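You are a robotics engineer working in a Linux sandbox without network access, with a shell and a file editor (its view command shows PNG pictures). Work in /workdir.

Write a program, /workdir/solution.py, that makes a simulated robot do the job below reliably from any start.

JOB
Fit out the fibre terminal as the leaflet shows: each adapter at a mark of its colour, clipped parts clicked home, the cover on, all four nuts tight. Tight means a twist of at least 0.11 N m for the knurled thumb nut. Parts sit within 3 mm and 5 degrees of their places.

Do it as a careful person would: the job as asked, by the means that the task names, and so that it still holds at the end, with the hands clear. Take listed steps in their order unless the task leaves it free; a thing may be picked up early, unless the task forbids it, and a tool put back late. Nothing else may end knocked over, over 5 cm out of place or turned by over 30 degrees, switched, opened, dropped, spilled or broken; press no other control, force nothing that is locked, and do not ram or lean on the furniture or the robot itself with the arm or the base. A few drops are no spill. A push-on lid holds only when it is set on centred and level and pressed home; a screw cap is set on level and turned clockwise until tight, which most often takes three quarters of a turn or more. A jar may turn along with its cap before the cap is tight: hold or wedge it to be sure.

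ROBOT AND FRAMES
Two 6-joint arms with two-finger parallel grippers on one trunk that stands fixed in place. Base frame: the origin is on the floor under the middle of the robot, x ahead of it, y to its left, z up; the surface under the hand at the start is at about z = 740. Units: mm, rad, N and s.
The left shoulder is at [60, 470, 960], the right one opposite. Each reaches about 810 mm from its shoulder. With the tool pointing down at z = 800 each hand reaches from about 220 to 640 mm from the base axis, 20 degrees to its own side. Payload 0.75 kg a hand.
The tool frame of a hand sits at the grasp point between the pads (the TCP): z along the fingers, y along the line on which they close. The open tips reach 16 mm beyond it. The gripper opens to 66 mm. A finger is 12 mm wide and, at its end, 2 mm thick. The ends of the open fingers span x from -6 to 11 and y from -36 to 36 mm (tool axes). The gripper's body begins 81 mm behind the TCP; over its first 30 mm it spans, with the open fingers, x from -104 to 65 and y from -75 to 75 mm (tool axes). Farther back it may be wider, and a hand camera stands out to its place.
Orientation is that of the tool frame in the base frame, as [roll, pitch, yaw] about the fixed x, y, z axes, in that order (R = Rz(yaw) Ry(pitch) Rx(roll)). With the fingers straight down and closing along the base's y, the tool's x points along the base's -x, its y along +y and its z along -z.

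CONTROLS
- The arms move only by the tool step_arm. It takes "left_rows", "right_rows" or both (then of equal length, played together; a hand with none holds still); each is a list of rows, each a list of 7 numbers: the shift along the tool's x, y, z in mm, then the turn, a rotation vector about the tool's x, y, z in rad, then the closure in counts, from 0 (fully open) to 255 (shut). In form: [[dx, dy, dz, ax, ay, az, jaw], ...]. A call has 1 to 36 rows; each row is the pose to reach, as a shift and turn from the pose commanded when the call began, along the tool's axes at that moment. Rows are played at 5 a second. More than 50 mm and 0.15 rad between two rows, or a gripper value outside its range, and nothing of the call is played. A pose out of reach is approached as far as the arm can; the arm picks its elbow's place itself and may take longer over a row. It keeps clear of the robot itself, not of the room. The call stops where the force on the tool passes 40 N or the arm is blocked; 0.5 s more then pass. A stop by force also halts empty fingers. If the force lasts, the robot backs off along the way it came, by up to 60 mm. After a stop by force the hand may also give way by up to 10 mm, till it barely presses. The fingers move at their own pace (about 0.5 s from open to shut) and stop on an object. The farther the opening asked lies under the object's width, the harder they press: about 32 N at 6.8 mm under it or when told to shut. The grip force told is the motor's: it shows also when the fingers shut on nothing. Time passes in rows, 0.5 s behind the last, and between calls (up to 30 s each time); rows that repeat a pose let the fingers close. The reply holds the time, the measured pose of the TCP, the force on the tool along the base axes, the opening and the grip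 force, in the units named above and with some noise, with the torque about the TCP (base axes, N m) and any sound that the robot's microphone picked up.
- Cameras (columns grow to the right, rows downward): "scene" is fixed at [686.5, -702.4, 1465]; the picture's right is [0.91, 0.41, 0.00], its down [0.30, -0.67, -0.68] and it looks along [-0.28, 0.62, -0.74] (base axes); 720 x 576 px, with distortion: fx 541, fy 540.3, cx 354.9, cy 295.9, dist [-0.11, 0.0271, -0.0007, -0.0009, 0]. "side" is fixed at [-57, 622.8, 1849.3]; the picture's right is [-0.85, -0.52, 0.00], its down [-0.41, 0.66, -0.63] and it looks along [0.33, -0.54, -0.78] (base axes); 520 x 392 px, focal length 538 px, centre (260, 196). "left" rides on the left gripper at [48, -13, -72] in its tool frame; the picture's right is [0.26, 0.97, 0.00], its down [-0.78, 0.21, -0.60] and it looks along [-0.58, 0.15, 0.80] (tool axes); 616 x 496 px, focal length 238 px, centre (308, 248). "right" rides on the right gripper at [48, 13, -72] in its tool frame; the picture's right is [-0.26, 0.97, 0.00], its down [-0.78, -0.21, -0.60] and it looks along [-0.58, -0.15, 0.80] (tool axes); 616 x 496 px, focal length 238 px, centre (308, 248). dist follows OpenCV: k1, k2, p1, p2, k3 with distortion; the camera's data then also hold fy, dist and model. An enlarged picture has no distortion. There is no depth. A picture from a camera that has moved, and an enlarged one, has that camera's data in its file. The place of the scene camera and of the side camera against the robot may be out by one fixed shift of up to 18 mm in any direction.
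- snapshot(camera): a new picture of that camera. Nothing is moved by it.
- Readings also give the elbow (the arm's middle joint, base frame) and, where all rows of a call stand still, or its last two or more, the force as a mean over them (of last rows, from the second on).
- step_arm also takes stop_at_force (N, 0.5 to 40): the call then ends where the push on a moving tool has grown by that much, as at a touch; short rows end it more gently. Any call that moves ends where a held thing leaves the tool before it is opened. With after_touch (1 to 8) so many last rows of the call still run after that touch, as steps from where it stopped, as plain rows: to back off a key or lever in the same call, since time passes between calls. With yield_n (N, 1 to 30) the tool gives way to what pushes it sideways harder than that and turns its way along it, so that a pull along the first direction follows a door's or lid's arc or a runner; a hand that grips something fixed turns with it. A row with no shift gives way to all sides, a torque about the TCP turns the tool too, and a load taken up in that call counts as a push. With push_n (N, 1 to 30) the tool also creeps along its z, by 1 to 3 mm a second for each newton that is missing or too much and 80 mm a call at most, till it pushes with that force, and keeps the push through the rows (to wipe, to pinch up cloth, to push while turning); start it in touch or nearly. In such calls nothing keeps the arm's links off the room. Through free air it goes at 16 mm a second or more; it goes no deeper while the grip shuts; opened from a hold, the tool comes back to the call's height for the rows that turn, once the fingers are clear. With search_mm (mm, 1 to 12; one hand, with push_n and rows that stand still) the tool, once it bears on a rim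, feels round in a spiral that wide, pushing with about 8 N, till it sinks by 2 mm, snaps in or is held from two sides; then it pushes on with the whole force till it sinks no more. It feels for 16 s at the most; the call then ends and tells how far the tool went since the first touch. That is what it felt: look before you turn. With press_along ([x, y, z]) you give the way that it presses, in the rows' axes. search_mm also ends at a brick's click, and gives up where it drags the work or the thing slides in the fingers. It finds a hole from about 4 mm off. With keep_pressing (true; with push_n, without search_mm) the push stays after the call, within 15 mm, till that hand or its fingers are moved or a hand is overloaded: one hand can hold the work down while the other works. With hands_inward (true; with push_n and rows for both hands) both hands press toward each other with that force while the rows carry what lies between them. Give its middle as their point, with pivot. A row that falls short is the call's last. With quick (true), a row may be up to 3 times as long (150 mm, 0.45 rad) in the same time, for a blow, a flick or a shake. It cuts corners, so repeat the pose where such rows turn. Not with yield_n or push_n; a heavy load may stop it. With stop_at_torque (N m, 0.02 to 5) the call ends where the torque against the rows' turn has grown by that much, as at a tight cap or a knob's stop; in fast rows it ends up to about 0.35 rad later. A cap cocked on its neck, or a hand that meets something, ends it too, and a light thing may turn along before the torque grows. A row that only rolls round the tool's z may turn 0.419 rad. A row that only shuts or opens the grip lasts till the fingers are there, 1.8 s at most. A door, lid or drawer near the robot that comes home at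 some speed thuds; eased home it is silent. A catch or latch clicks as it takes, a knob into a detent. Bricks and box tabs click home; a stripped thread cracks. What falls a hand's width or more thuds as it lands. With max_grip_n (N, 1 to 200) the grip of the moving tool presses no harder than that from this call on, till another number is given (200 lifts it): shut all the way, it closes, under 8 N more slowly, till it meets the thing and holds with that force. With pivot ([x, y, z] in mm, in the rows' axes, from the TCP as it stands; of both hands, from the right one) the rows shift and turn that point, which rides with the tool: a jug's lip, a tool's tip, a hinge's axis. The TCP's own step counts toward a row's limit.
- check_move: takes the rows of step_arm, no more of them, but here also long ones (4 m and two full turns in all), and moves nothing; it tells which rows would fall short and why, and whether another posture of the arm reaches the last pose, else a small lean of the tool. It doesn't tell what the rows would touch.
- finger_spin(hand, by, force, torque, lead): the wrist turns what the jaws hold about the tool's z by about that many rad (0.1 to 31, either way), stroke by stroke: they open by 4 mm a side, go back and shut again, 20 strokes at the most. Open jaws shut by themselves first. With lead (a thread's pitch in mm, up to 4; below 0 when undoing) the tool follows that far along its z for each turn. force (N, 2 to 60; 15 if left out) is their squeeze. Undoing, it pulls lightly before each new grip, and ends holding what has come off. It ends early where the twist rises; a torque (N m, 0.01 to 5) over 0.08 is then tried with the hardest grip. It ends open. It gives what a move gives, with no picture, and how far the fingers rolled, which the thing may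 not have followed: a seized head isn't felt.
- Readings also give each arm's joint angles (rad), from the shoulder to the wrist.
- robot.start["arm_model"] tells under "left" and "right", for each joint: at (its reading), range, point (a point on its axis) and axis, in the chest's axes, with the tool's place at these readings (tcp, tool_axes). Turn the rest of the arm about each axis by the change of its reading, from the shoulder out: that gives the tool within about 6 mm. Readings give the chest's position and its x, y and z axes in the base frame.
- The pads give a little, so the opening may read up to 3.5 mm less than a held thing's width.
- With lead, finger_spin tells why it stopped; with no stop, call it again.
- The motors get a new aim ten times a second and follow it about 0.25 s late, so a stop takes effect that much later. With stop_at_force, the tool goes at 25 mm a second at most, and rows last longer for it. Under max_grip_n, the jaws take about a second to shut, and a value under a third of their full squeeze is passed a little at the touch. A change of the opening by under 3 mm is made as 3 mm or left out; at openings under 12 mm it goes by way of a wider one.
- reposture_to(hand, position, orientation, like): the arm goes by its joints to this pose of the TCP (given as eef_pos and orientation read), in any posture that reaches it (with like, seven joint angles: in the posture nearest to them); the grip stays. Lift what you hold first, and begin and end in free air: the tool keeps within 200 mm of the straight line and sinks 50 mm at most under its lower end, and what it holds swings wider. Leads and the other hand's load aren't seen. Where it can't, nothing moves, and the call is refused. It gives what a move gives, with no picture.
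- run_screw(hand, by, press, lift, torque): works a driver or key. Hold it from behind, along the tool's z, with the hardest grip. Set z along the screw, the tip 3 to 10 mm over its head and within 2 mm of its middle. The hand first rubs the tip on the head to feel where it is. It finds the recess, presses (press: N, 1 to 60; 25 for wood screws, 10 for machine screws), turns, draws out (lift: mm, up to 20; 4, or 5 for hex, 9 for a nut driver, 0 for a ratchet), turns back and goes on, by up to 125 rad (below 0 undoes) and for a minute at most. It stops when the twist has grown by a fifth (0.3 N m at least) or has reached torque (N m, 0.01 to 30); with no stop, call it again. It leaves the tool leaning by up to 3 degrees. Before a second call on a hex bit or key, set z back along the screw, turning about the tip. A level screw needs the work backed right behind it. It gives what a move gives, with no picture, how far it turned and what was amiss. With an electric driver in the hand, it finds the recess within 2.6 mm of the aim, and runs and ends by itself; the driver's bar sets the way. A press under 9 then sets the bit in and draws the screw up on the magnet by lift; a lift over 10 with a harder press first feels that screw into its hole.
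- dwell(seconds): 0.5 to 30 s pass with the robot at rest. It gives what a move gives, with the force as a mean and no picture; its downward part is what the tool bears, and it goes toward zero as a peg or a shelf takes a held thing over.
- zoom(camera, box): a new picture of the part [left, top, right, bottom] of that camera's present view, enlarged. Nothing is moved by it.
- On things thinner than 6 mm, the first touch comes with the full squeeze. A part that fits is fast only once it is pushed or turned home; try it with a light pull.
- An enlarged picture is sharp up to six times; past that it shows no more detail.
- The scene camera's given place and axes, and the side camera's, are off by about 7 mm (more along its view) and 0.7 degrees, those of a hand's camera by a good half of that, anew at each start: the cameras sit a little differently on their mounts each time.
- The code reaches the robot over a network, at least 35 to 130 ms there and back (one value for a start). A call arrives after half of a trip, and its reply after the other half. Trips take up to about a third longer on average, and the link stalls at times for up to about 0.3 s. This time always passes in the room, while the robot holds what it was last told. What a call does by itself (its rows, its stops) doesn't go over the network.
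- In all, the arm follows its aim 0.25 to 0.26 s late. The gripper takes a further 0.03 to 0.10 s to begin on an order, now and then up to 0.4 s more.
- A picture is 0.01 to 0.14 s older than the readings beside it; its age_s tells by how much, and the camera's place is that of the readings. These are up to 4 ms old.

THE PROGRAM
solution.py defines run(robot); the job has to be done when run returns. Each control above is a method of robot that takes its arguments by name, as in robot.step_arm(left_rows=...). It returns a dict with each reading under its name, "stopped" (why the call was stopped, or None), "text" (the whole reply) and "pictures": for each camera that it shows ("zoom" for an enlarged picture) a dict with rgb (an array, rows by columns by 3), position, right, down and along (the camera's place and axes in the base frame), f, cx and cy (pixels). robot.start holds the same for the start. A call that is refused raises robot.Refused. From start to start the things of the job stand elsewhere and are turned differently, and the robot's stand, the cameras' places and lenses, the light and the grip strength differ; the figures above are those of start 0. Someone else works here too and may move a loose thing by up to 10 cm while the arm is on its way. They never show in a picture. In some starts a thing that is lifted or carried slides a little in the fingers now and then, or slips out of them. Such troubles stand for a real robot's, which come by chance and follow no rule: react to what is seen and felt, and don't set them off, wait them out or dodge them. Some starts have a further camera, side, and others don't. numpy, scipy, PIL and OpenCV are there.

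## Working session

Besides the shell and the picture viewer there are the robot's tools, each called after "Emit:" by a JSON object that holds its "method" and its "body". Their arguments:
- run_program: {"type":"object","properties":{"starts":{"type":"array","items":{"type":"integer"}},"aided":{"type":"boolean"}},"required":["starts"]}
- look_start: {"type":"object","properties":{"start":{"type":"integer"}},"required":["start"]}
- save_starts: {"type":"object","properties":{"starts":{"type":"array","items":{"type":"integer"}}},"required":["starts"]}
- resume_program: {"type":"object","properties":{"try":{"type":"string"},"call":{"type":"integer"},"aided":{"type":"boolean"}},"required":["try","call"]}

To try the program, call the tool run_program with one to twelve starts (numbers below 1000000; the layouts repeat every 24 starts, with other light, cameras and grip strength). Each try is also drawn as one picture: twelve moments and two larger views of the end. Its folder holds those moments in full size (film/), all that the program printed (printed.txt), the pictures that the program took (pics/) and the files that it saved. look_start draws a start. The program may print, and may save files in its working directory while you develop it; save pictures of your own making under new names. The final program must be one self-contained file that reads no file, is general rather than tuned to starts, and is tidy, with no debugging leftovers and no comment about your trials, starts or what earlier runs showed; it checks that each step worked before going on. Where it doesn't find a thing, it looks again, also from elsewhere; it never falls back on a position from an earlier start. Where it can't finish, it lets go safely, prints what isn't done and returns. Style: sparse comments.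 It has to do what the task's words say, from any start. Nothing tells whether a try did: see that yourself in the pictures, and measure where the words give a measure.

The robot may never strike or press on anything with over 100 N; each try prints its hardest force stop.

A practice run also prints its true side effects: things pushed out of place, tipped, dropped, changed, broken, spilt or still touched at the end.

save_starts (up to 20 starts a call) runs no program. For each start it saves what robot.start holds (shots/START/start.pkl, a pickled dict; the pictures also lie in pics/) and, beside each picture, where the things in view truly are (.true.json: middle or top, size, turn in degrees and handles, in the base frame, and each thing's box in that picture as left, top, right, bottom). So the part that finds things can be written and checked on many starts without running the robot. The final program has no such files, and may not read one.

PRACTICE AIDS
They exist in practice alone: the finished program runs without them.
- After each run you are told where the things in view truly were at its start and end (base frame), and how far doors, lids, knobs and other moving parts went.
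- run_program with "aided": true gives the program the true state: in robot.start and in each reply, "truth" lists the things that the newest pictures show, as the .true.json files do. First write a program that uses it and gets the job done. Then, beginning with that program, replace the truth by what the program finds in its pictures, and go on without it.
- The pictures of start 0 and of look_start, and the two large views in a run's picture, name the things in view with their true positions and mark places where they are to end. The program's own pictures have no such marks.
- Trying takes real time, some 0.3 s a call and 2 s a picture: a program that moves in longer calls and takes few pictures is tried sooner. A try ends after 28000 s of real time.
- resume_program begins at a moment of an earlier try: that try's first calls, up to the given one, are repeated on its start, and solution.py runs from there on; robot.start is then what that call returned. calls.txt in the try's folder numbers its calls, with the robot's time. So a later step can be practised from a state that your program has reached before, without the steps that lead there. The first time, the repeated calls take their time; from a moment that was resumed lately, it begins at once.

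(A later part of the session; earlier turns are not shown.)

```bash
cd /workdir; cat src/i_plan.py src/j_hands.py
```

```text
# ---------------------------------------------------------------- planning grips and moves

def strain(arm, tools):
    """A cost of reaching tool poses: small in the middle of the arm's range, infinite beyond it."""
    q = arm.chain.ik(tools)
    over = lambda value, width: np.maximum(value / width, 0) ** 2
    cost = (over(1.0 - q[..., 2], 0.4) + over(q[..., 1] - 1.1, 0.12) + over(0.7 - q[..., 4], 0.3)
            + over(q[..., 4] - 1.85, 0.3) + over(np.abs(q[..., 3]) - 0.7, 0.8) + over(np.abs(q[..., 5]) - 1.9, 1.6))
    return np.where(within_reach(q), cost, np.inf)


def poses(p, R):
    T = np.zeros(np.broadcast_shapes(p.shape[:-1], R.shape[:-2]) + (4, 4))
    T[..., :3, :3], T[..., :3, 3], T[..., 3, 3] = R, p, 1
    return T


def combos(*values):
    return [v.ravel() for v in np.meshgrid(*map(np.asarray, values), indexing="ij")]


def cross_ways(kind, T):
    """The level directions across which a part can be gripped: heading, width, and its length the other way."""
    R = T[:3, :3]
    if kind.round and abs(R[2, 2]) > 0.7:
        return [(a, kind.spans[0], 0) for a in np.arange(12) * PI / 12]
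    if kind.round:
        return [(heading(R[:, 2]) + PI / 2, kind.spans[0], 0), (heading(R[:, 2]), kind.spans[2], 0)]
    level = np.argsort(np.abs(R[2]))[:2]
    return [(heading(R[:, i]), kind.spans[i], min(kind.spans[j], 70)) for i, j in (level, level[::-1]) if kind.spans[i] < 58]


class Grips:
    """Tool poses that grip a part, with the jaws' openings, the widths gripped and their costs."""

    def __init__(self, tools, opening, width, tilt, cost):
        self.tools, self.opening, self.width, self.tilt, self.cost = tools, opening, width, tilt, cost

    def __len__(self):
        return len(self.cost)

    def __getitem__(self, i):
        return Grips(self.tools[i], self.opening[i], self.width[i], self.tilt[i], self.cost[i])

    def feasible(self, arm, relief):
        """Those that the arm can take without touching anything, best first."""
        cost = self.cost + strain(arm, self.tools) + relief.whim * CHANCE.random(len(self))
        grips = Grips(self.tools, self.opening, self.width, self.tilt, cost)[np.isfinite(cost)]
        if len(grips):
            clear = relief.clearance(grips.tools, grips.opening)
            roomy = relief.clearance(grips.tools, grips.opening + 5)
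            grips.cost = np.where(clear > 0.3, grips.cost + 0.5 * (roomy < 0.3), np.inf)
        order = np.argsort(grips.cost)
        return grips[order[np.isfinite(grips.cost[order])]]


def grips_on(kind, T, ways, tilts=(0,), rolls=(0,), skews=(0,), shifts=(0,), pad=PAD_X, floor=1.2):
    """Grips across the given ways: tilted about the closing line, rolled, turned askew or shifted along the part."""
    way, side, tilt, roll, skew, shift, gap_each = combos(range(len(ways)), (0, PI), rad(tilts), rad(rolls), rad(skews),
                                                          shifts, (8, 4.5, 2.5))
    angle, width, length = np.array(ways)[way].T
    R = about(2, angle + side + skew - PI / 2) @ DOWN @ about(1, tilt) @ about(0, roll)
    pinch = apply(T, kind.pinch if T[2, 2] > 0.9 else kind.bulk.centre)
    along = np.c_[-np.sin(angle), np.cos(angle), 0 * angle] * (shift * np.maximum(length - 24, 0) / 2)[:, None]
    tools = poses(pinch + along - R @ np.array([pad, 0, TIP - 3.5]), R)
    opening = np.minimum(width / np.cos(skew) + 12 * np.abs(np.tan(skew)) + 2 * gap_each, OPEN)
    lowest = (tools[:, 2, 3] + R[:, 2, 2] * TIP + np.minimum(R[:, 2, 0] * -1.6, R[:, 2, 0] * 8.3)
              - np.abs(R[:, 2, 1]) * (opening / 2 + 1.4))
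    tools[:, 2, 3] += np.maximum(TABLE + floor - lowest, 0)
    top = apply(T, kind.hull)[:, 2].max()
    higher_tip = np.maximum(lowest, TABLE + floor) + np.abs(R[:, 2, 1]) * (opening + width) / 2
    cost = ((tilt / 0.55) ** 2 + (roll / 0.2) ** 2 + (skew / 0.25) ** 2 + np.abs(shift) + 2.5 / gap_each
            + 0.01 * width)
    keep = (higher_tip < top - 2) & ((length > 24) | (shift == 0))
    return Grips(tools, opening, width, tilt, cost)[keep]


def fitting_grips(kind, T):
    """The upright grips with which a part goes into the shell."""
    ways = cross_ways(kind, T) if kind.round else [(heading(T[:3, kind.across]), kind.spans[kind.across], 0)]
    return grips_on(kind, T, ways, pad=1.0 if kind is nut else PAD_X)


def carrying_grips(kind, T):
    if kind in (shell_kind, cover):
        return grips_on(kind, T, cross_ways(kind, T), tilts=(0, 8, -8, 16, -16, 24, -24))
    crooked = dict(rolls=(0, 12, -12), skews=(0, 18, -18), shifts=(0, 1, -1))
    return grips_on(kind, T, cross_ways(kind, T), tilts=(0, 12, -12, 24, -24, 33, -33, 40, -40, -45, -49),
                    **({} if kind.round else crooked))


def site_tools(site, W):
    """The tool poses in which a part can be held when it sits at its site."""
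    kind, T = site.kind, W @ site.at
    ways = [(heading(T[:3, 1]), kind.spans[1], 0)]
    if kind is nut:
        ways = [(heading(T[:3, 1]) + a, kind.spans[1], 0) for a in np.arange(4) * PI / 4]
    return grips_on(kind, T, ways).tools[::3]


def fitters(arms, site, W, limits=(1.3, 3.0)):
    """The arms that reach a site with ease, or else those that just do."""
    efforts = [strain(arm, site_tools(site, W)).min() for arm in arms]
    limit = next((limit for limit in limits if min(efforts) < limit), 0)
    return [arm for arm, effort in zip(arms, efforts) if effort < limit]


class Move:
    """Picking a part up and setting it down elsewhere, where it comes to rest at T."""

    def __init__(self, arm, grip, release, T, cost):
        self.arm, self.grip, self.release, self.T, self.cost = arm, grip, release, T, cost


SPOTS = np.stack(combos(np.arange(200, 640, 12.0), np.arange(-520, 420, 12.0)), -1)
RESIDUE = rad(14)


def set_downs(arm, kind, grips, T, after, relief, wish, limit):
    """Moves with one of the grips that leave the part turned by after (one rotation for each grip), or that about z."""
    spots = SPOTS[(look_up(relief.room, SPOTS) > kind.bulk.size.min() / 2 + 6) & np.isfinite(wish(SPOTS))]
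    rng, found = np.random.default_rng(len(spots)), []
    for k in range(len(grips) if len(spots) else 0):
        grip, (tipped, settled) = grips[k], after(grips[k])
        spot, yaw = spots[rng.integers(len(spots), size=1500)], rng.uniform(-PI, PI, 1500)
        turn = poses(np.c_[spot, 0 * yaw], about(2, yaw))
        rest = kind.resting(settled @ T[:3, :3], 0, 0)
        tools = turn @ kind.resting(tipped @ T[:3, :3], 0, 0) @ inv(T) @ grip.tools
        tools[:, 2, 3] += 0.5
        cost = grip.cost + strain(arm, tools) + wish(spot) + 0.1 * np.abs(yaw) + norm(spot - T[:2, 3], axis=1) / 600
        best = np.argsort(cost)[:min(np.isfinite(cost).sum(), 400)]
        if len(best):
            foot = apply(rest, kind.hull) @ np.swapaxes(turn[best, :3, :3], 1, 2) + turn[best, None, :3, 3]
            room = look_up(relief.room, foot).min(1)
            free = (room > 6) & (relief.clearance(tools[best], grip.width + 12) > 0.3)
            total = np.where(free, cost[best] + 2 * np.maximum(1 - room / 24, 0), np.inf)
            found += [Move(arm, grip, tools[best[i]], turn[best[i]] @ rest, total[i])
                      for i in np.argsort(total)[:limit] if free[i]]
    return found


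def varied(grips, count):
    """The best grips that differ in their leaning."""
    chosen = []
    for k, tool in enumerate(grips.tools):
        if len(chosen) < count and all(np.abs(tool[:3, :3] - grips.tools[j, :3, :3]).max() > 0.19 for j in chosen):
            chosen.append(k)
    return grips[np.array(chosen, int)]


def carries(arm, kind, T, around, without, wish, limit=2):
    grips = varied(carrying_grips(kind, T).feasible(arm, around), 12)
    return set_downs(arm, kind, grips, T, lambda grip: (np.eye(3), np.eye(3)), without, wish, limit)


def tippings(arm, kind, T, around, without, wish, limit=2):
    """Moves that tip a part over by a quarter turn towards standing; it drops the last bit by itself."""
    top = T[:3, 2]
    ways = [way for way in cross_ways(kind, T) if abs(np.cos(way[0]) * top[0] + np.sin(way[0]) * top[1]) < 0.3 and way[2] < 30]
    if abs(top[2]) > 0.7 and not kind.round:
        ways = ways[:1] if len(ways) < 2 else [max(ways, key=lambda way: abs(np.cos(way[0] - heading(T[:3, 0]))))]
    if not ways:
        return []
    grips = grips_on(kind, T, ways, tilts=(-38, -43, -47, 30, 35), skews=(0,))
    if abs(top[2]) < 0.7:
        grips = grips[grips.tools[:, :3, 2] @ top < 0]

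    def after(grip):
        axis = -np.sign(grip.tilt) * grip.tools[:3, 1]
        return rot(axis * (PI / 2 - RESIDUE)), rot(axis * PI / 2)

    return set_downs(arm, kind, varied(grips.feasible(arm, around), 4), T, after, without, wish, limit)


def near_shoulders(arms, avoid=None):
    """A wish for spots that are well within the reach of one of these arms."""
    def wish(spots):
        r = np.min([norm(spots - arm.chain.shoulder[:2], axis=1) for arm in arms], 0)
        cost = (np.maximum(r - 480, 0) / 90) ** 2 + (np.maximum(270 - spots[:, 0], 0) / 50) ** 2
        return cost if avoid is None else np.where(avoid(spots), np.inf, cost)
    return wish


class Planner:
    """Finds the few moves that bring a part upright to where a fitting arm can take it."""

    def __init__(self, arms, relief_with, kind):
        self.arms, self.relief_with, self.kind = arms, relief_with, kind
        self.without = relief_with(None)

    def take(self, T, takers):
        """The best arm and grip for fitting the part that lies at T, if any."""
        if T[2, 2] < 0.9:
            return None
        around = self.relief_with(T)
        options = [(arm, fitting_grips(self.kind, T).feasible(arm, around)) for arm in takers]
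        options = [(arm, grips[0]) for arm, grips in options if len(grips)]
        return min(options, key=lambda option: option[1].cost, default=None)

    def moves(self, T, takers, tip):
        around, wish = self.relief_with(T), near_shoulders(takers)
        found = [move for arm in self.arms
                 for move in (tippings if tip else carries)(arm, self.kind, T, around, self.without, wish)]
        return sorted(found, key=lambda move: move.cost)

    def route(self, T, takers, depth):
        """A list of that many moves after which the part can be taken, or None."""
        if depth == 0:
            return [] if self.take(T, takers) else None
        quarters = 0 if T[2, 2] > 0.9 else 1 if abs(T[2, 2]) < 0.7 else 2
        options = self.moves(T, takers if depth == 1 else self.arms, True)[:6] if 0 < quarters <= depth else []
        if quarters < depth:
            options += self.moves(T, takers, False)[:(12, 8, 4, 3)[depth - 1]]
        for move in options:
            rest = self.route(move.T, takers, depth - 1)
            if rest is not None:
                return [move] + rest
        return None


def shell_distance(points, spots, yaws):
    """How far points lie outside the shell, for each of its poses."""
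    d = points[None, :, :2] - spots[:, None]
    cos, sin = np.cos(yaws)[:, None], np.sin(yaws)[:, None]
    x, y = np.abs(d[..., 0] * cos + d[..., 1] * sin), np.abs(d[..., 1] * cos - d[..., 0] * sin)
    return np.minimum(np.hypot(np.maximum(x - 100, 0), np.maximum(y - 69, 0)), np.hypot(np.maximum(x - 113, 0), y) - 8)


def swept_distance(points, W, spots, yaws):
    """The same along the shell's straight way from W to each pose."""
    yaw = heading(W[:, 0])
    return np.min([shell_distance(points, W[:2, 3] + s * (spots - W[:2, 3]), yaw + s * (yaws - yaw))
                   for s in (0.25, 0.5, 0.75, 1)], 0)


def shell_places(arms, W, sites, parts, usable):
    """Poses to drag the shell to so that every site is in reach, with the parts in the way, easiest first."""
    dx, dy, turn = combos(np.arange(-200, 101, 10.0), np.arange(-200, 201, 10.0), rad(np.arange(-90, 91, 7.5)))
    spots, yaws = W[:2, 3] + np.c_[dx, dy], heading(W[:, 0]) + turn
    place = lambda P: P @ np.swapaxes(about(2, yaws), 1, 2)[..., :2] + spots[:, None]
    at = place(np.array([site.at[:3, 3] for site in sites]))
    reach = np.min([norm(at - arm.chain.shoulder[:2], axis=2) for arm in arms], 0)
    cost = ((np.maximum(reach.max(1) - 550, 0) / 22) ** 2 + (np.maximum(300 - at[..., 0].min(1), 0) / 40) ** 2
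            + np.hypot(dx, dy) / 250 + 0.5 * np.abs(turn) + 0.7 * ((dx != 0) | (dy != 0) | (turn != 0)))
    rim = np.array([(x, y, 0) for x in (-95, 0, 95) for y in (-63, 63)] + [(x, 0, 0) for x in COVER_STUDS])
    good = (reach.max(1) < 582) & (at[..., 0].min(1) > 250) & look_up(usable, place(rim)).all(1)
    for part in parts:
        if part.kind is cover:
            shoulder = min((arm.chain.shoulder for arm in arms), key=lambda p: norm(p - part.middle))
            good &= norm(spots - shoulder[:2], axis=1) < 578
    spots, yaws, cost = spots[good], yaws[good], cost[good]
    moved = (norm(spots - W[:2, 3], axis=1) > 1) | (np.abs(yaws - heading(W[:, 0])) > 0.01)
    blocked = []
    for part in parts:
        foot = np.unique(np.round(apply(part.T, part.kind.hull)[:, :2] / 4) * 4, axis=0)
        blocked.append(moved & (swept_distance(foot, W, spots, yaws).min(1) < 10))
        cost = cost + blocked[-1] * {cover: 8, deck: 1.6}.get(part.kind, 1)
    return [(flat(*spots[k], TABLE, yaws[k]), [part for part, b in zip(parts, blocked) if b[k]])
            for k in np.argsort(cost)[:200]]


# ---------------------------------------------------------------- moving about, picking up and setting down

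def fit_thing(view, shape, T, others, info, stages, reaches=(1.5, 0.8, 0.5), axes=None):
    """Fits a shape that is expected at T in the base frame; info and stages are along the base's axes or the given ones."""
    F = pose(apply(T, shape.centre), axes)
    own, start = inv(F) @ T, inv(view.camera) @ F

    def edges(C):
        back = inv(view.camera @ C)
        return Edges(view, [(shape, own)], C, [(s, back @ at) for s, at in others], inv(F) @ pose(Z * TABLE), F[2, :3])

    fit = Fit(start, -1)
    for first in range(len(stages)):
        if fit.support < 0.85:
            C = hunt(edges, start, np.zeros(3), stages[first:], 500)
            fit = max(fit, refine([edges(C)], C, start, info, reaches), key=lambda fit: fit.support)
    fit.world = view.camera @ fit.T @ own
    return fit


def levelled(kind, T):
    """The resting pose on the table that is nearest to T."""
    R = T[:3, :3]
    k = np.abs(R[2]).argmax()
    up = unit(R[:, 2] * [1, 1, 0]) if kind.round and k < 2 else Z * np.sign(R[2, k])
    now = R[:, 2] if kind.round and k < 2 else R[:, k]
    return kind.resting(rot(unit(np.cross(now, up)) * angle_between(now, up)) @ R, *apply(T, kind.bulk.centre)[:2])


ON_TABLE = spread((6, 6, 0.7), (0.4, 0.4, 12))
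NEARBY = (((2.5, 2.5, 0.3), (0.1, 0.1, 6), 0.002, 1.5), ((0.8, 0.8, 0.3), (0.1, 0.1, 2), 0.002, 0.6))


class Bench:
    """What is known of the table, and the arms' ways across it."""

    def __init__(self, robot):
        self.robot = robot
        self.arms = [Arm(robot, "right"), Arm(robot, "left")]
        self.shell, self.loose, self.sites = Part(shell_kind, None), [], []
        self.ground = np.full(MAP_SIZE[::-1], TABLE, np.float32)
        self.ground[:PLATFORM_X] = PLATFORM_TOP
        self.usable = np.zeros(self.ground.shape, np.uint8)
        self.held, self.grasp, self.hand, self.mirages, self.setbacks = None, None, self.arms[0], [], 0

    @property
    def W(self):
        return self.shell.T

    def seated(self):
        return [Part(site.kind, self.W @ site.at) for site in self.sites if site.filled]

    def parts(self, but=None):
        return [part for part in [self.shell] + self.seated() + self.loose if part is not but and part is not self.held]

    def relief(self, but=None, extra=()):
        return Relief(self.ground, self.usable, self.parts(but) + list(extra), 0.7 * max(self.setbacks - 1, 0))

    def around(self, point, but=None, within=70):
        return [(part.kind.shape, part.T) for part in self.parts(but)
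                if norm((part.middle - point)[:2]) < within + part.kind.radius]

    def park(self, arm):
        T = pose((300, 1.15 * arm.chain.shoulder[1], 990), DOWN)
        if norm(arm.tool[:3, 3] - T[:3, 3]) > 25:
            self.go(arm, T)

    def travel(self, arm, T, jaw=None):
        for other in self.arms:
            if other is not arm:
                self.park(other)
        self.hand = arm
        self.go(arm, T, jaw)

    def go(self, arm, T, jaw=None):
        """Up, across and down again, no higher than what lies between demands."""
        relief, start = self.relief(), arm.tool
        load = None if self.held is None else apply(self.grasp, self.held.kind.hull)
        opening = max(arm.opening, jaw or 0)
        lowest = lambda tool: apply(tool, np.vstack([FINGERS, BODY] + ([] if load is None else [load])))[:, 2].min()

        def column(tool, level):
            rise = max(level - lowest(tool), 0)
            qs = arm.chain.ik(np.array([shifted(tool, Z * h) for h in np.linspace(0, rise, int(rise / 22) + 2)]))
            qs[1:, 2] = np.maximum(qs[1:, 2], np.minimum(qs[0, 2], 0.55))
            return list(qs)

        far = norm((T - start)[:2, 3]) > 50
        for level in TABLE + np.array([22, 36, 52, 65, 85, 110, 150, 200])[2 * far:]:
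            up, down = column(start, level), column(T, level)[::-1]
            a, b = up[-1], down[0]
            count = int(np.abs((b - a) * [14, 12, 10, 8, 8, 8]).max()) + 2
            across = np.array([arm.chain.fk(a + (b - a) * s) for s in np.linspace(0, 1, 6 * count)])
            if min(relief.clearance(across, o, load).min() for o in (opening, arm.opening)) > 7:
                break
        s = np.linspace(0, 1, count + 1)[1:]
        across = [a + (b - a) * u for u in 0.5 * s + 0.25 * (1 - np.cos(PI * s))]
        rising = norm(up[-1] - up[0]) > 1e-3
        if rising and jaw is not None and not arm.glide(up[1:], rest=False):
            raise Trouble("the arm was stopped on its way up")
        path = (up[1:] + [a] if rising and jaw is None else []) + across
        if not arm.glide(path + ([b] + down[1:] if norm(down[-1] - b) > 1e-3 else []), jaw):
            raise Trouble("the arm was stopped on its way")

    def sight_part(self, arm, part):
        """Fits a loose part from where the hand is; returns its pose as that arm sees it, or None."""
        view = close_up(arm, part.middle, part.kind.radius + 9)
        if view is None:
            return None
        fit = fit_thing(view, part.kind.shape, part.T, self.around(part.middle, part), ON_TABLE, NEARBY)
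        LOG(view, fit, "sight " + part.kind.name)
        return fit.world if fit.support > 0.62 and fit.count > 30 else None

    def pick(self, arm, part, grip):
        """Has a last look at the part from just above it, and takes it."""
        kind, planned = part.kind, part.T
        look = nudge(grip.tools, (-7, 0, -45, 0, 0, 0))
        relief = self.relief()
        while relief.clearance(look[None], grip.opening + 8)[0] < 5 and look[2, 3] < 900:
            look = shifted(look, Z * 6)
        self.travel(arm, look, jaw=grip.opening)
        seen = self.sight_part(arm, part)
        if seen is None:
            raise Lost(part)
        if kind.round and abs(planned[2, 2]) > 0.9:
            seen = shifted(planned, apply(seen, kind.bulk.centre) - part.middle)
        part.T = levelled(kind, seen)
        change = gap(planned, part.T)
        if norm(change[:3]) > 4 or norm(change[3:]) > 0.14:
            raise Trouble("the " + kind.name + " lies a little differently")
        tool = shifted(part.T @ inv(planned) @ grip.tools, apply(seen, kind.bulk.centre) - part.middle)
        above = shifted(tool, Z * max(apply(part.T, kind.hull)[:, 2].max() + 8 - apply(tool, Z * TIP)[2], 8))
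        way = np.array([arm.chain.fk(q) for q in arm.line(above, 6)])
        if relief.clearance(way, grip.opening).min() < 2:
            self.go(arm, above)
        aim = arm.settle_over(above, [Z * TIP], 1.1, 3)
        drop = (tool - above)[:3, 3]
        free = arm.glide([arm.chain.ik(shifted(aim, drop * s)) for s in (0.4, 0.75, 1)])
        for _ in range(2):
            SAY("  down", (arm.tool - tool)[:3, 3])
            if free and arm.tool[2, 3] > tool[2, 3] + 1:
                drop = drop + np.clip((tool - arm.tool)[:3, 3], -3, 3)
                free = arm.glide([arm.chain.ik(shifted(aim, drop))])
        if not free or arm.tool[2, 3] > tool[2, 3] + 3:
            arm.slide(shifted(above, Z * 15))
            raise Trouble("the fingers did not get round the " + kind.name)
        SAY("pick", kind.name, arm.name, "miss", gap(tool, arm.tool)[:3], "z", seen[2, 3] - part.T[2, 3], "change", change[:3])
        arm.stay(3, jaw=0)
        SAY("  opening", arm.opening, grip.width)
        if not grip.width - 4.5 < arm.opening < grip.width + 3:
            arm.stay(2, jaw=grip.opening + 4)
            arm.slide(shifted(above, Z * 15))
            raise Lost(part)
        self.held, self.grasp = part, inv(arm.tool) @ shifted(part.T, apply(seen, kind.bulk.centre) - part.middle)
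        self.grasp[1, 3] -= apply(self.grasp, kind.pinch if part.T[2, 2] > 0.9 else kind.bulk.centre)[1]
        self.width, self.taken_at, arm.load = arm.opening, arm.tool, kind.weight

    def dropped(self, arm):
        return abs(arm.opening - self.width) > 4 or "left the tool" in arm.stop

    def check_hold(self, arm):
        if self.dropped(arm):
            raise Trouble("the " + self.held.kind.name + " slipped out of the fingers")

    def let_go(self, arm, rise=30):
        """Opens as wide as there is room, so that no finger catches on the way up."""
        openings = np.minimum(self.width + np.array([26, 20, 15, 11, 8]), OPEN)
        clear = self.relief().clearance(np.array([arm.tool] * 5), openings + 4)
        arm.load, self.held = 0.0, None
        arm.play([arm.command(arm.q)] * 3, jaw=openings[(clear >= min(clear[-1], 0.5)).argmax()])
        SAY("  let go", self.width, arm.opening, clear)
        arm.slide(shifted(arm.tool, Z * rise), 10, rest=False)

    def set_down(self, arm, tool, T):
        self.travel(arm, shifted(tool, Z * 6))
        arm.slide(tool, 3)
        self.check_hold(arm)
        self.held.T = T
        self.let_go(arm)

    def carry(self, part, move):
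        self.pick(move.arm, part, move.grip)
        self.set_down(move.arm, move.release, levelled(part.kind, move.T))


class Lost(Trouble):
    def __init__(self, part):
        super().__init__("the " + part.kind.name + " is not where it should be")
        part.lost = True
```

```bash
cd /workdir; cat src/k_spot.py src/l_survey.py
```

```text
# ---------------------------------------------------------------- spotting things on the table

LEAFLET = Shape([(0, 300, -215, 215, -1, 0, WHITE)])
LEAFLET_SLOPE = turned(Y, -rad(60))


def fit_leaflet(view, W):
    """The pose of the middle of the leaflet's foot, somewhere behind the shell, and how well it fits."""
    best = flat(W[0, 3] + 230, W[1, 3], TABLE)
    for reach, blur in ((1.0, 2.5), (0.15, 1.0)):
        edges = Edges(view, [(LEAFLET, LEAFLET_SLOPE)], inv(view.camera) @ best, floor=HERE)
        dx, dy, yaw = combos(*(np.linspace(-r, r, n) * reach for r, n in ((110, 45), (160, 33), (0.3, 25))))
        tried = best @ poses(np.c_[dx, dy, 0 * dx], about(2, yaw))
        score = scan(edges, inv(view.camera) @ tried, blur) if len(edges.P) > 20 else 0 * dx
        best = tried[score.argmax()]
    return best, score.max()


def patches(view, scale):
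    """For each material, masks of the pixels that may show it; scale is in pixels per mm."""
    light = view.log.mean(2)
    tint = view.log - light[..., None]
    tint = tint - np.median(tint[norm(tint, axis=2) < np.percentile(norm(tint, axis=2), 60)], axis=0)
    hues = np.log(ALBEDO[list(HUES)] + 12)
    likeness = unit(tint) @ unit(hues - hues.mean(1, keepdims=True)).T
    vivid = norm(tint, axis=2) > 0.16
    found = {hue: [vivid & (likeness.argmax(2) == k) & (likeness.max(2) > 0.9)] for k, hue in enumerate(HUES)}
    square = lambda mm: np.ones((int(mm * scale) | 1,) * 2, np.uint8)
    dark = cv2.morphologyEx(light, cv2.MORPH_BLACKHAT, square(34)) * ~vivid
    broad = cv2.morphologyEx(light, cv2.MORPH_BLACKHAT, square(75)) * ~vivid
    pale = cv2.morphologyEx(light, cv2.MORPH_TOPHAT, square(26)) * ~vivid
    busy = norm(np.concatenate(view.slope(1.0), 2), axis=2) > 0.16
    found.update({BLACK: [dark > 0.33, dark > 0.6], SLATE: [broad > 0.3, broad > 0.55], WHITE: [pale > 0.12],
                  STEEL: [pale > 0.1, (pale > 0.1) | (dark > 0.35) | (busy & ~vivid)]})
    close = lambda mask, mm: cv2.morphologyEx(mask.astype(np.uint8), cv2.MORPH_CLOSE, disc(int(mm * scale) + 1))
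    return {key: [close(mask, {YELLOW: 6, STEEL: 3.5}.get(key, 3)) for mask in masks] for key, masks in found.items()}


def spot(view, kind, rests, masks, scale, open_ground, others):
    """Fits of a kind of part, lying in one of the given ways, to the patches of its material."""
    guesses, step = [], max(int(2.2 * scale), 1)
    for mask, R in product(masks, rests):
        rest, size = kind.resting(R, 0, 0), np.abs(R) @ (kind.shape.size if kind is not cover else (64, 16, 60))
        half, symmetric = size[:2].min() / 2, kind.round and abs(R[2, 2]) > 0.9
        depth = cv2.distanceTransform(mask, cv2.DIST_L2, 3)[::step, ::step] / scale
        count, labels = cv2.connectedComponents((depth > 0.55 * half).astype(np.uint8))
        for k in range(1, count):
            seeds = view.ground(np.argwhere(labels == k)[:, ::-1] * step, TABLE + 0.55 * size[2])
            seeds = seeds[open_ground(seeds)]
            if (not len(seeds) or depth[labels == k].max() > 1.3 * half + 0.6 * size[2] + 3
                    or norm(np.ptp(seeds, axis=0)) < 0.5 * (size[:2].max() - 2 * half) - 3):
                continue
            seeds, best = seeds[::len(seeds) // 150 + 1] * [1, 1, 0], (0, None, None)
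            for yaw in np.arange(1 if symmetric else 6 if kind.alike or abs(R[2, 2]) > 0.9 else 12) * PI / 6:
                T = flat(*seeds.mean(0), yaw) @ rest
                edges = Edges(view, [(kind.shape, HERE)], inv(view.camera) @ T, floor=inv(T) @ pose(Z * TABLE),
                              up=T[2, :3], pixels=6 + kind.radius / 8)
                yaws = yaw + np.linspace(-PI, PI, 1 if symmetric else 3 + int(kind.radius / 12), endpoint=False) / 12
                tried = (poses(seeds[:, None], about(2, yaws)[None]) @ rest).reshape(-1, 4, 4)
                score = scan(edges, inv(view.camera) @ tried, 1.3 * scale) if len(edges.P) > 10 else np.zeros(len(tried))
                best = max(best, (score.max(), tried[score.argmax()], mask), key=lambda guess: guess[0])
            if best[0] > 0.27 and filled(view, kind, best[1], mask) > 0.5:
                guesses.append(best)
    fits = []
    for _, T, mask in sorted(guesses, key=lambda guess: -guess[0])[:2 * kind.count + 2]:
        if all(fit.support < 0.9 or norm(apply(T, kind.bulk.centre) - apply(fit.world, kind.bulk.centre)) > 4 for fit in fits):
            fit = fit_thing(view, kind.shape, T, others, ON_TABLE, [((1.2, 1.2, 0.3), (0.1, 0.1, 3), 0.004, 1.0)], (2, 1, 0.6))
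            fit.support *= min(filled(view, kind, fit.world, mask) / 0.8, 1)
            fits.append(fit)
    return fits


def filled(view, kind, T, mask):
    """The share of a part's outline in the picture that the mask fills."""
    ring = cv2.convexHull(view.pixels(apply(T, np.vstack(solids(kind.shape)))).astype(np.float32))[:, 0]
    uv = np.stack(combos(*np.linspace(ring.min(0), ring.max(0), 24).T), -1)
    uv = uv[np.isfinite(cast_all([(kind.shape, T)], view.eye, view.rays(uv) @ view.camera[:3, :3].T)[0])]
    seen = np.round(uv[view.shows(uv)]).astype(int)
    return mask[seen[:, 1], seen[:, 0]].mean() if len(seen) > 0.6 * len(uv) else 0.0


def rests_of(kind, fallen):
    """The ways in which a part may lie: as laid out, or after a fall."""
    usual = {grommet: ON_SIDE[:1], splitter: [np.eye(3), ON_SIDE[0]]}.get(kind, [np.eye(3)])
    if not fallen or kind is cover:
        return usual
    sides = [] if kind is deck else ON_SIDE[:1] + ([] if kind.round or kind.radius > 20 else [rot(Y * PI / 2)])
    return [np.eye(3)] + sides + ([] if kind.alike else [rot(X * PI)])


def overlap(a, b):
    """Whether the middle of either part lies within the other."""
    def within(point, part):
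        off = np.abs((point - part.middle) * [1, 1, 0] @ part.T[:3, :3])
        return (off < part.kind.bulk.size / 2 + 2).all()
    return within(a.middle, b) or within(b.middle, a)


# ---------------------------------------------------------------- calibrating and surveying

class Surveyor(Bench):
    """Finds the shell, calibrates both arms on it, and then finds everything else."""

    def outlook(self, arms, point, distance, yaws=np.arange(12) * PI / 6, tilts=(0, 12, 24, 36, 48), towards=None):
        """The arm and tool pose that see a point most easily from that distance, or None."""
        relief, best = self.relief(), (np.inf, None)
        for arm in arms:
            out = heading(point - arm.chain.shoulder)
            ways = out + np.array([0, 0.7, -0.7, PI]) if towards is None else [towards]
            yaw, tilt, way = combos(yaws, rad(tilts), ways)
            tools = np.array([viewpoint(arm, point, distance, leaning(*a)) for a in zip(yaw, tilt, way)])
            cost = strain(arm, tools) + (tilt / 0.45) ** 2 + 0.05 * norm(arm.chain.ik(tools) - arm.q, axis=1)
            cost[relief.clearance(tools, OPEN) < 12] = np.inf
            if cost.min() < best[0]:
                best = cost.min(), (arm, tools[cost.argmin()])
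        return best[1]

    def find_shell(self, arms, guesses=(), least=0.76):
        """Looks over the bench until the shell shows; returns the arm, its view and the fit."""
        for dx, dy in ((0, 0), (0, 120), (0, -120), (90, 60), (-90, -60), (-90, 200), (90, -200)):
            found = self.outlook(arms, self.W[:3, 3] + (dx, dy, 0), 340, yaws=(0, 0.5, -0.5))
            if found is None:
                continue
            self.travel(*found, jaw=OPEN)
            view = snapshot(found[0])
            things = [(SHELL, HERE)] + [(site.kind.shape, site.at) for site in self.sites if site.done]
            fits = [fit_shell(view, W, things, (2.5, 6)) for W in shell_candidates(view, TABLE) + list(guesses)]
            SAY("first", [round(fit.support, 2) for fit in fits])
            fit = max(fits, key=lambda fit: fit.support, default=None)
            if fit is not None and fit.support > least:
                return found[0], view, fit
        raise Trouble("the shell is nowhere to be seen")

    def varied_poses(self, arm, count, rng):
        """Tool poses that see the shell from postures as different as possible, the nearest first."""
        tools = np.array([viewpoint(arm, self.W[:3, 3], rng.uniform(215, 330),
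                                    leaning(rng.uniform(-PI, PI), rng.uniform(0, 0.6), rng.uniform(-PI, PI)))
                          for _ in range(2500)])
        tools = tools[(strain(arm, tools) < 2.5) & (self.relief().clearance(tools, OPEN) > 15)]
        q = arm.chain.ik(tools) * [2, 2, 1.5, 1, 1, 0.5]
        chosen = [norm(q - arm.q * [2, 2, 1.5, 1, 1, 0.5], axis=1).argmin()]
        while len(chosen) < count:
            chosen.append(norm(q[:, None] - q[chosen], axis=2).min(1).argmax())
        order = chosen[:1]
        while len(order) < len(set(chosen)):
            order.append(min(set(chosen) - set(order), key=lambda k: norm(q[k] - q[order[-1]])))
        return tools[order]

    def calibrate_arm(self, arm, rng):
        """Calibrates the arm on the shell; returns how blue its marks are in each good view."""
        marks = []
        for tool in self.varied_poses(arm, 8, rng):
            self.travel(arm, tool, jaw=OPEN)
            view = snapshot(arm)
            fit = fit_shell(view, self.W)
            for W in shell_candidates(view, TABLE):
                if fit.support < 0.72 and W[:3, 0] @ self.W[:3, 0] > 0.9:
                    fit = fit_shell(view, W, widths=(2.5, 6))
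            if fit.support > 0.72:
                marks.append(blueness_of_marks(view, fit.T))
                arm.sightings.append((view.motors, fit.T, fit.info))
                fingers = fit_fingers(arm, view)
                if fingers.support > 0.9 and sum(seen[0] is None for seen in arm.sightings) < 3:
                    arm.sightings.append((None, fingers.T, fingers.info))
                self.shell.T, misses = calibrate(self.arms, self.W)
            SAY("cal", fit.support)
        return marks

    def get_bearings(self):
        """Calibrates both arms on the shell and reads the colours of its marks."""
        rng = np.random.default_rng(0)
        self.shell.T = flat(420, -70, TABLE)
        self.set_ground(flat(560, 0), 2000, 75)
        for attempt in range(3):
            arm, view, fit = self.find_shell(self.arms[:1])
            for each in self.arms:
                each.sightings = [(view.motors, fit.T, fit.info)] if each is arm else []
            self.shell.T, _ = calibrate(self.arms, view.camera @ fit.T)
            self.set_ground(flat(self.W[0, 3] + 160, 0), 2000, 60)
            marks = [self.calibrate_arm(arm, rng) for arm in self.arms]
            self.shell.T, misses = calibrate(self.arms, self.W)
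            SAY("W", self.W[:3, 3], np.degrees(heading(self.W[:, 0])), "misses", misses.round(1).tolist())
            SAY([(np.degrees(arm.offset), gap(arm.told_mount, arm.mount) * [1, 1, 1, 57, 57, 57]) for arm in self.arms])
            if min(map(len, marks)) >= 5 and np.mean(misses < 7) > 0.8:
                return adapters_for(np.array(marks[0] + marks[1]))
        raise Trouble("the arms could not be calibrated on the shell")

    def set_ground(self, leaflet, width, unknown):
        """Charts the platform and the leaflet, with a margin of height for things not yet found."""
        x, y = np.meshgrid(*(np.arange(n) + c for n, c in zip(MAP_SIZE[::-1], MAP_CORNER)), indexing="ij")
        local = apply(inv(leaflet), np.stack([x, y, 0 * x], -1))
        slope = np.clip(1.75 * (local[..., 0] + 8), 0, 280) * (np.abs(local[..., 1]) < width / 2)
        self.ground[:] = TABLE + np.maximum(slope, unknown)
        self.ground[:PLATFORM_X] = PLATFORM_TOP + unknown / 3

    def find_leaflet(self):
        for dy in (0, 90, -90):
            found = self.outlook(self.arms, self.W[:3, 3] + (220, dy, 0), 400, yaws=(0,))
            if found is not None:
                self.travel(*found, jaw=OPEN)
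                leaflet, score = fit_leaflet(snapshot(found[0]), self.W)
                SAY("leaflet", leaflet[:2, 3], np.degrees(heading(leaflet[:, 0])), score)
                if score > 0.4:
                    return leaflet, 470
        return flat(self.W[0, 3] + 190, self.W[1, 3]), 2000

    def look_for(self, kinds, point, fallen=False, distance=400):
        """Parts of these kinds that show round a point and are not known yet, each with its support."""
        found = self.outlook(self.arms, point, distance, yaws=(0, 0.3, -0.3))
        found = found or self.outlook(self.arms, point, distance - 70)
        if found is None:
            return []
        self.travel(*found, jaw=OPEN)
        view = close_up(found[0], point, 0.34 * distance)
        scale = view.f / norm(point - view.eye)
        masks, known = patches(view, scale), self.relief().fine

        def open_ground(P):
            sight = P[:, None] + (view.eye - P)[:, None] * np.linspace(0, 0.6, 12)[:, None]
            hidden = (look_up(known, sight) > np.maximum(sight[..., 2], self.ground.min()) + 1).any(1)
            return ~hidden & (P[:, 0] < 780) & (np.abs(P[:, 1]) < 620)

        others = self.around(point, within=200)
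        fits = [(kind, fit) for kind in kinds
                for fit in spot(view, kind, rests_of(kind, fallen), masks[kind.shape.material[0]], scale, open_ground, others)]
        return [(fit.support, Part(kind, levelled(kind, fit.world))) for kind, fit in fits if fit.support > 0.62]

    def missing(self):
        kinds = [part.kind for part in self.loose + self.seated()]
        return [kind for kind in LOOSE if kinds.count(kind) < kind.count]

    def adopt(self, candidates, least):
        for support, part in sorted(candidates, key=lambda c: -c[0]):
            doubts = sum(other.kind is part.kind and overlap(part, other) for other in self.mirages)
            if (support > least + 0.07 * doubts and part.kind in self.missing()
                    and not any(overlap(part, other) for other in self.loose)):
                self.loose.append(part)
                SAY("found", part.kind.name, support, part.middle, part.T[2, :3])

    def tiles(self, shift):
        """Points to look at that cover the bench, in a winding order."""
        xs, ys = np.array([280, 450, 620]) + 85 * shift, np.arange(-300, 301 + 100 * shift, 200) - 100 * shift
        return [np.array([min(x, 660), self.centre_y + y, TABLE]) for k, y in enumerate(ys) for x in xs[::(-1) ** k]]

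    def search(self, near):
        """Looks for the missing parts, first round a point and then all over the bench."""
        near, candidates = np.r_[near[:2], TABLE], []
        ring = [near + 90 * rot(Z * a)[0] for a in np.arange(4) * PI / 2]
        tiles = sorted(self.tiles(0) + self.tiles(-0.6), key=lambda point: norm(point - near))
        for k, point in enumerate([near] + ring + tiles):
            if self.missing():
                candidates += self.look_for(self.missing(), point, True, 300 if k < 5 else 370)
                self.adopt(candidates, 0.78 if k < 4 else 0.7)
        self.adopt(candidates, 0.62)

    def recheck(self, point):
        """Marks the parts round a point that no longer lie where they did."""
        found = self.outlook(self.arms, np.r_[point[:2], TABLE], 300)
        if found is not None:
            self.travel(*found, jaw=OPEN)
            for part in self.loose:
                if norm((part.middle - point)[:2]) < 130 and self.sight_part(found[0], part) is None:
                    part.lost = True

    def survey(self):
        self.centre_y, leaflet = self.W[1, 3], self.find_leaflet()
        self.set_ground(*leaflet, 45)
        candidates = sum((self.look_for(LOOSE, point) for point in self.tiles(0)), [])
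        self.adopt(candidates, 0.75)
        for point in self.tiles(-0.6) + self.tiles(1):
            if self.missing():
                candidates += self.look_for(self.missing(), point, distance=360)
                self.adopt(candidates, 0.75)
        self.adopt(candidates, 0.62)
        self.set_ground(*leaflet, 0)
        middles = np.array([part.middle for part in self.loose + [self.shell]])
        cv2.fillConvexPoly(self.usable, cv2.convexHull(cells(middles).copy()), 1)
        self.usable = cv2.dilate(self.usable, disc(12))


def blueness_of_marks(view, T):
    """How much bluer than green each slot's mark looks; not a number where it is hidden."""
    marks, eye = np.array([(x, MARK_Y, 4.05) for x in SLOTS]), inv(T)[:3, 3]
    uv = view.project(apply(T, marks))
    colours = view.sample(uv[None])[0]
    return np.where(view.shows(uv) & (SHELL.cast(eye, marks - eye)[2] == MARK), colours[:, 2] - colours[:, 1], np.nan)


def adapters_for(blueness):
    """The kind of adapter that each slot's mark asks for."""
    if np.isnan(blueness).all(0).any():
        raise Trouble("a slot's mark was never in view")
    rank = np.argsort(np.argsort(-np.nanmedian(blueness, 0)))
    SAY("marks", np.nanmedian(blueness, 0), np.isfinite(blueness).sum(0))
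    return [blue_adapter if r < blue_adapter.count else green_adapter for r in rank]
```

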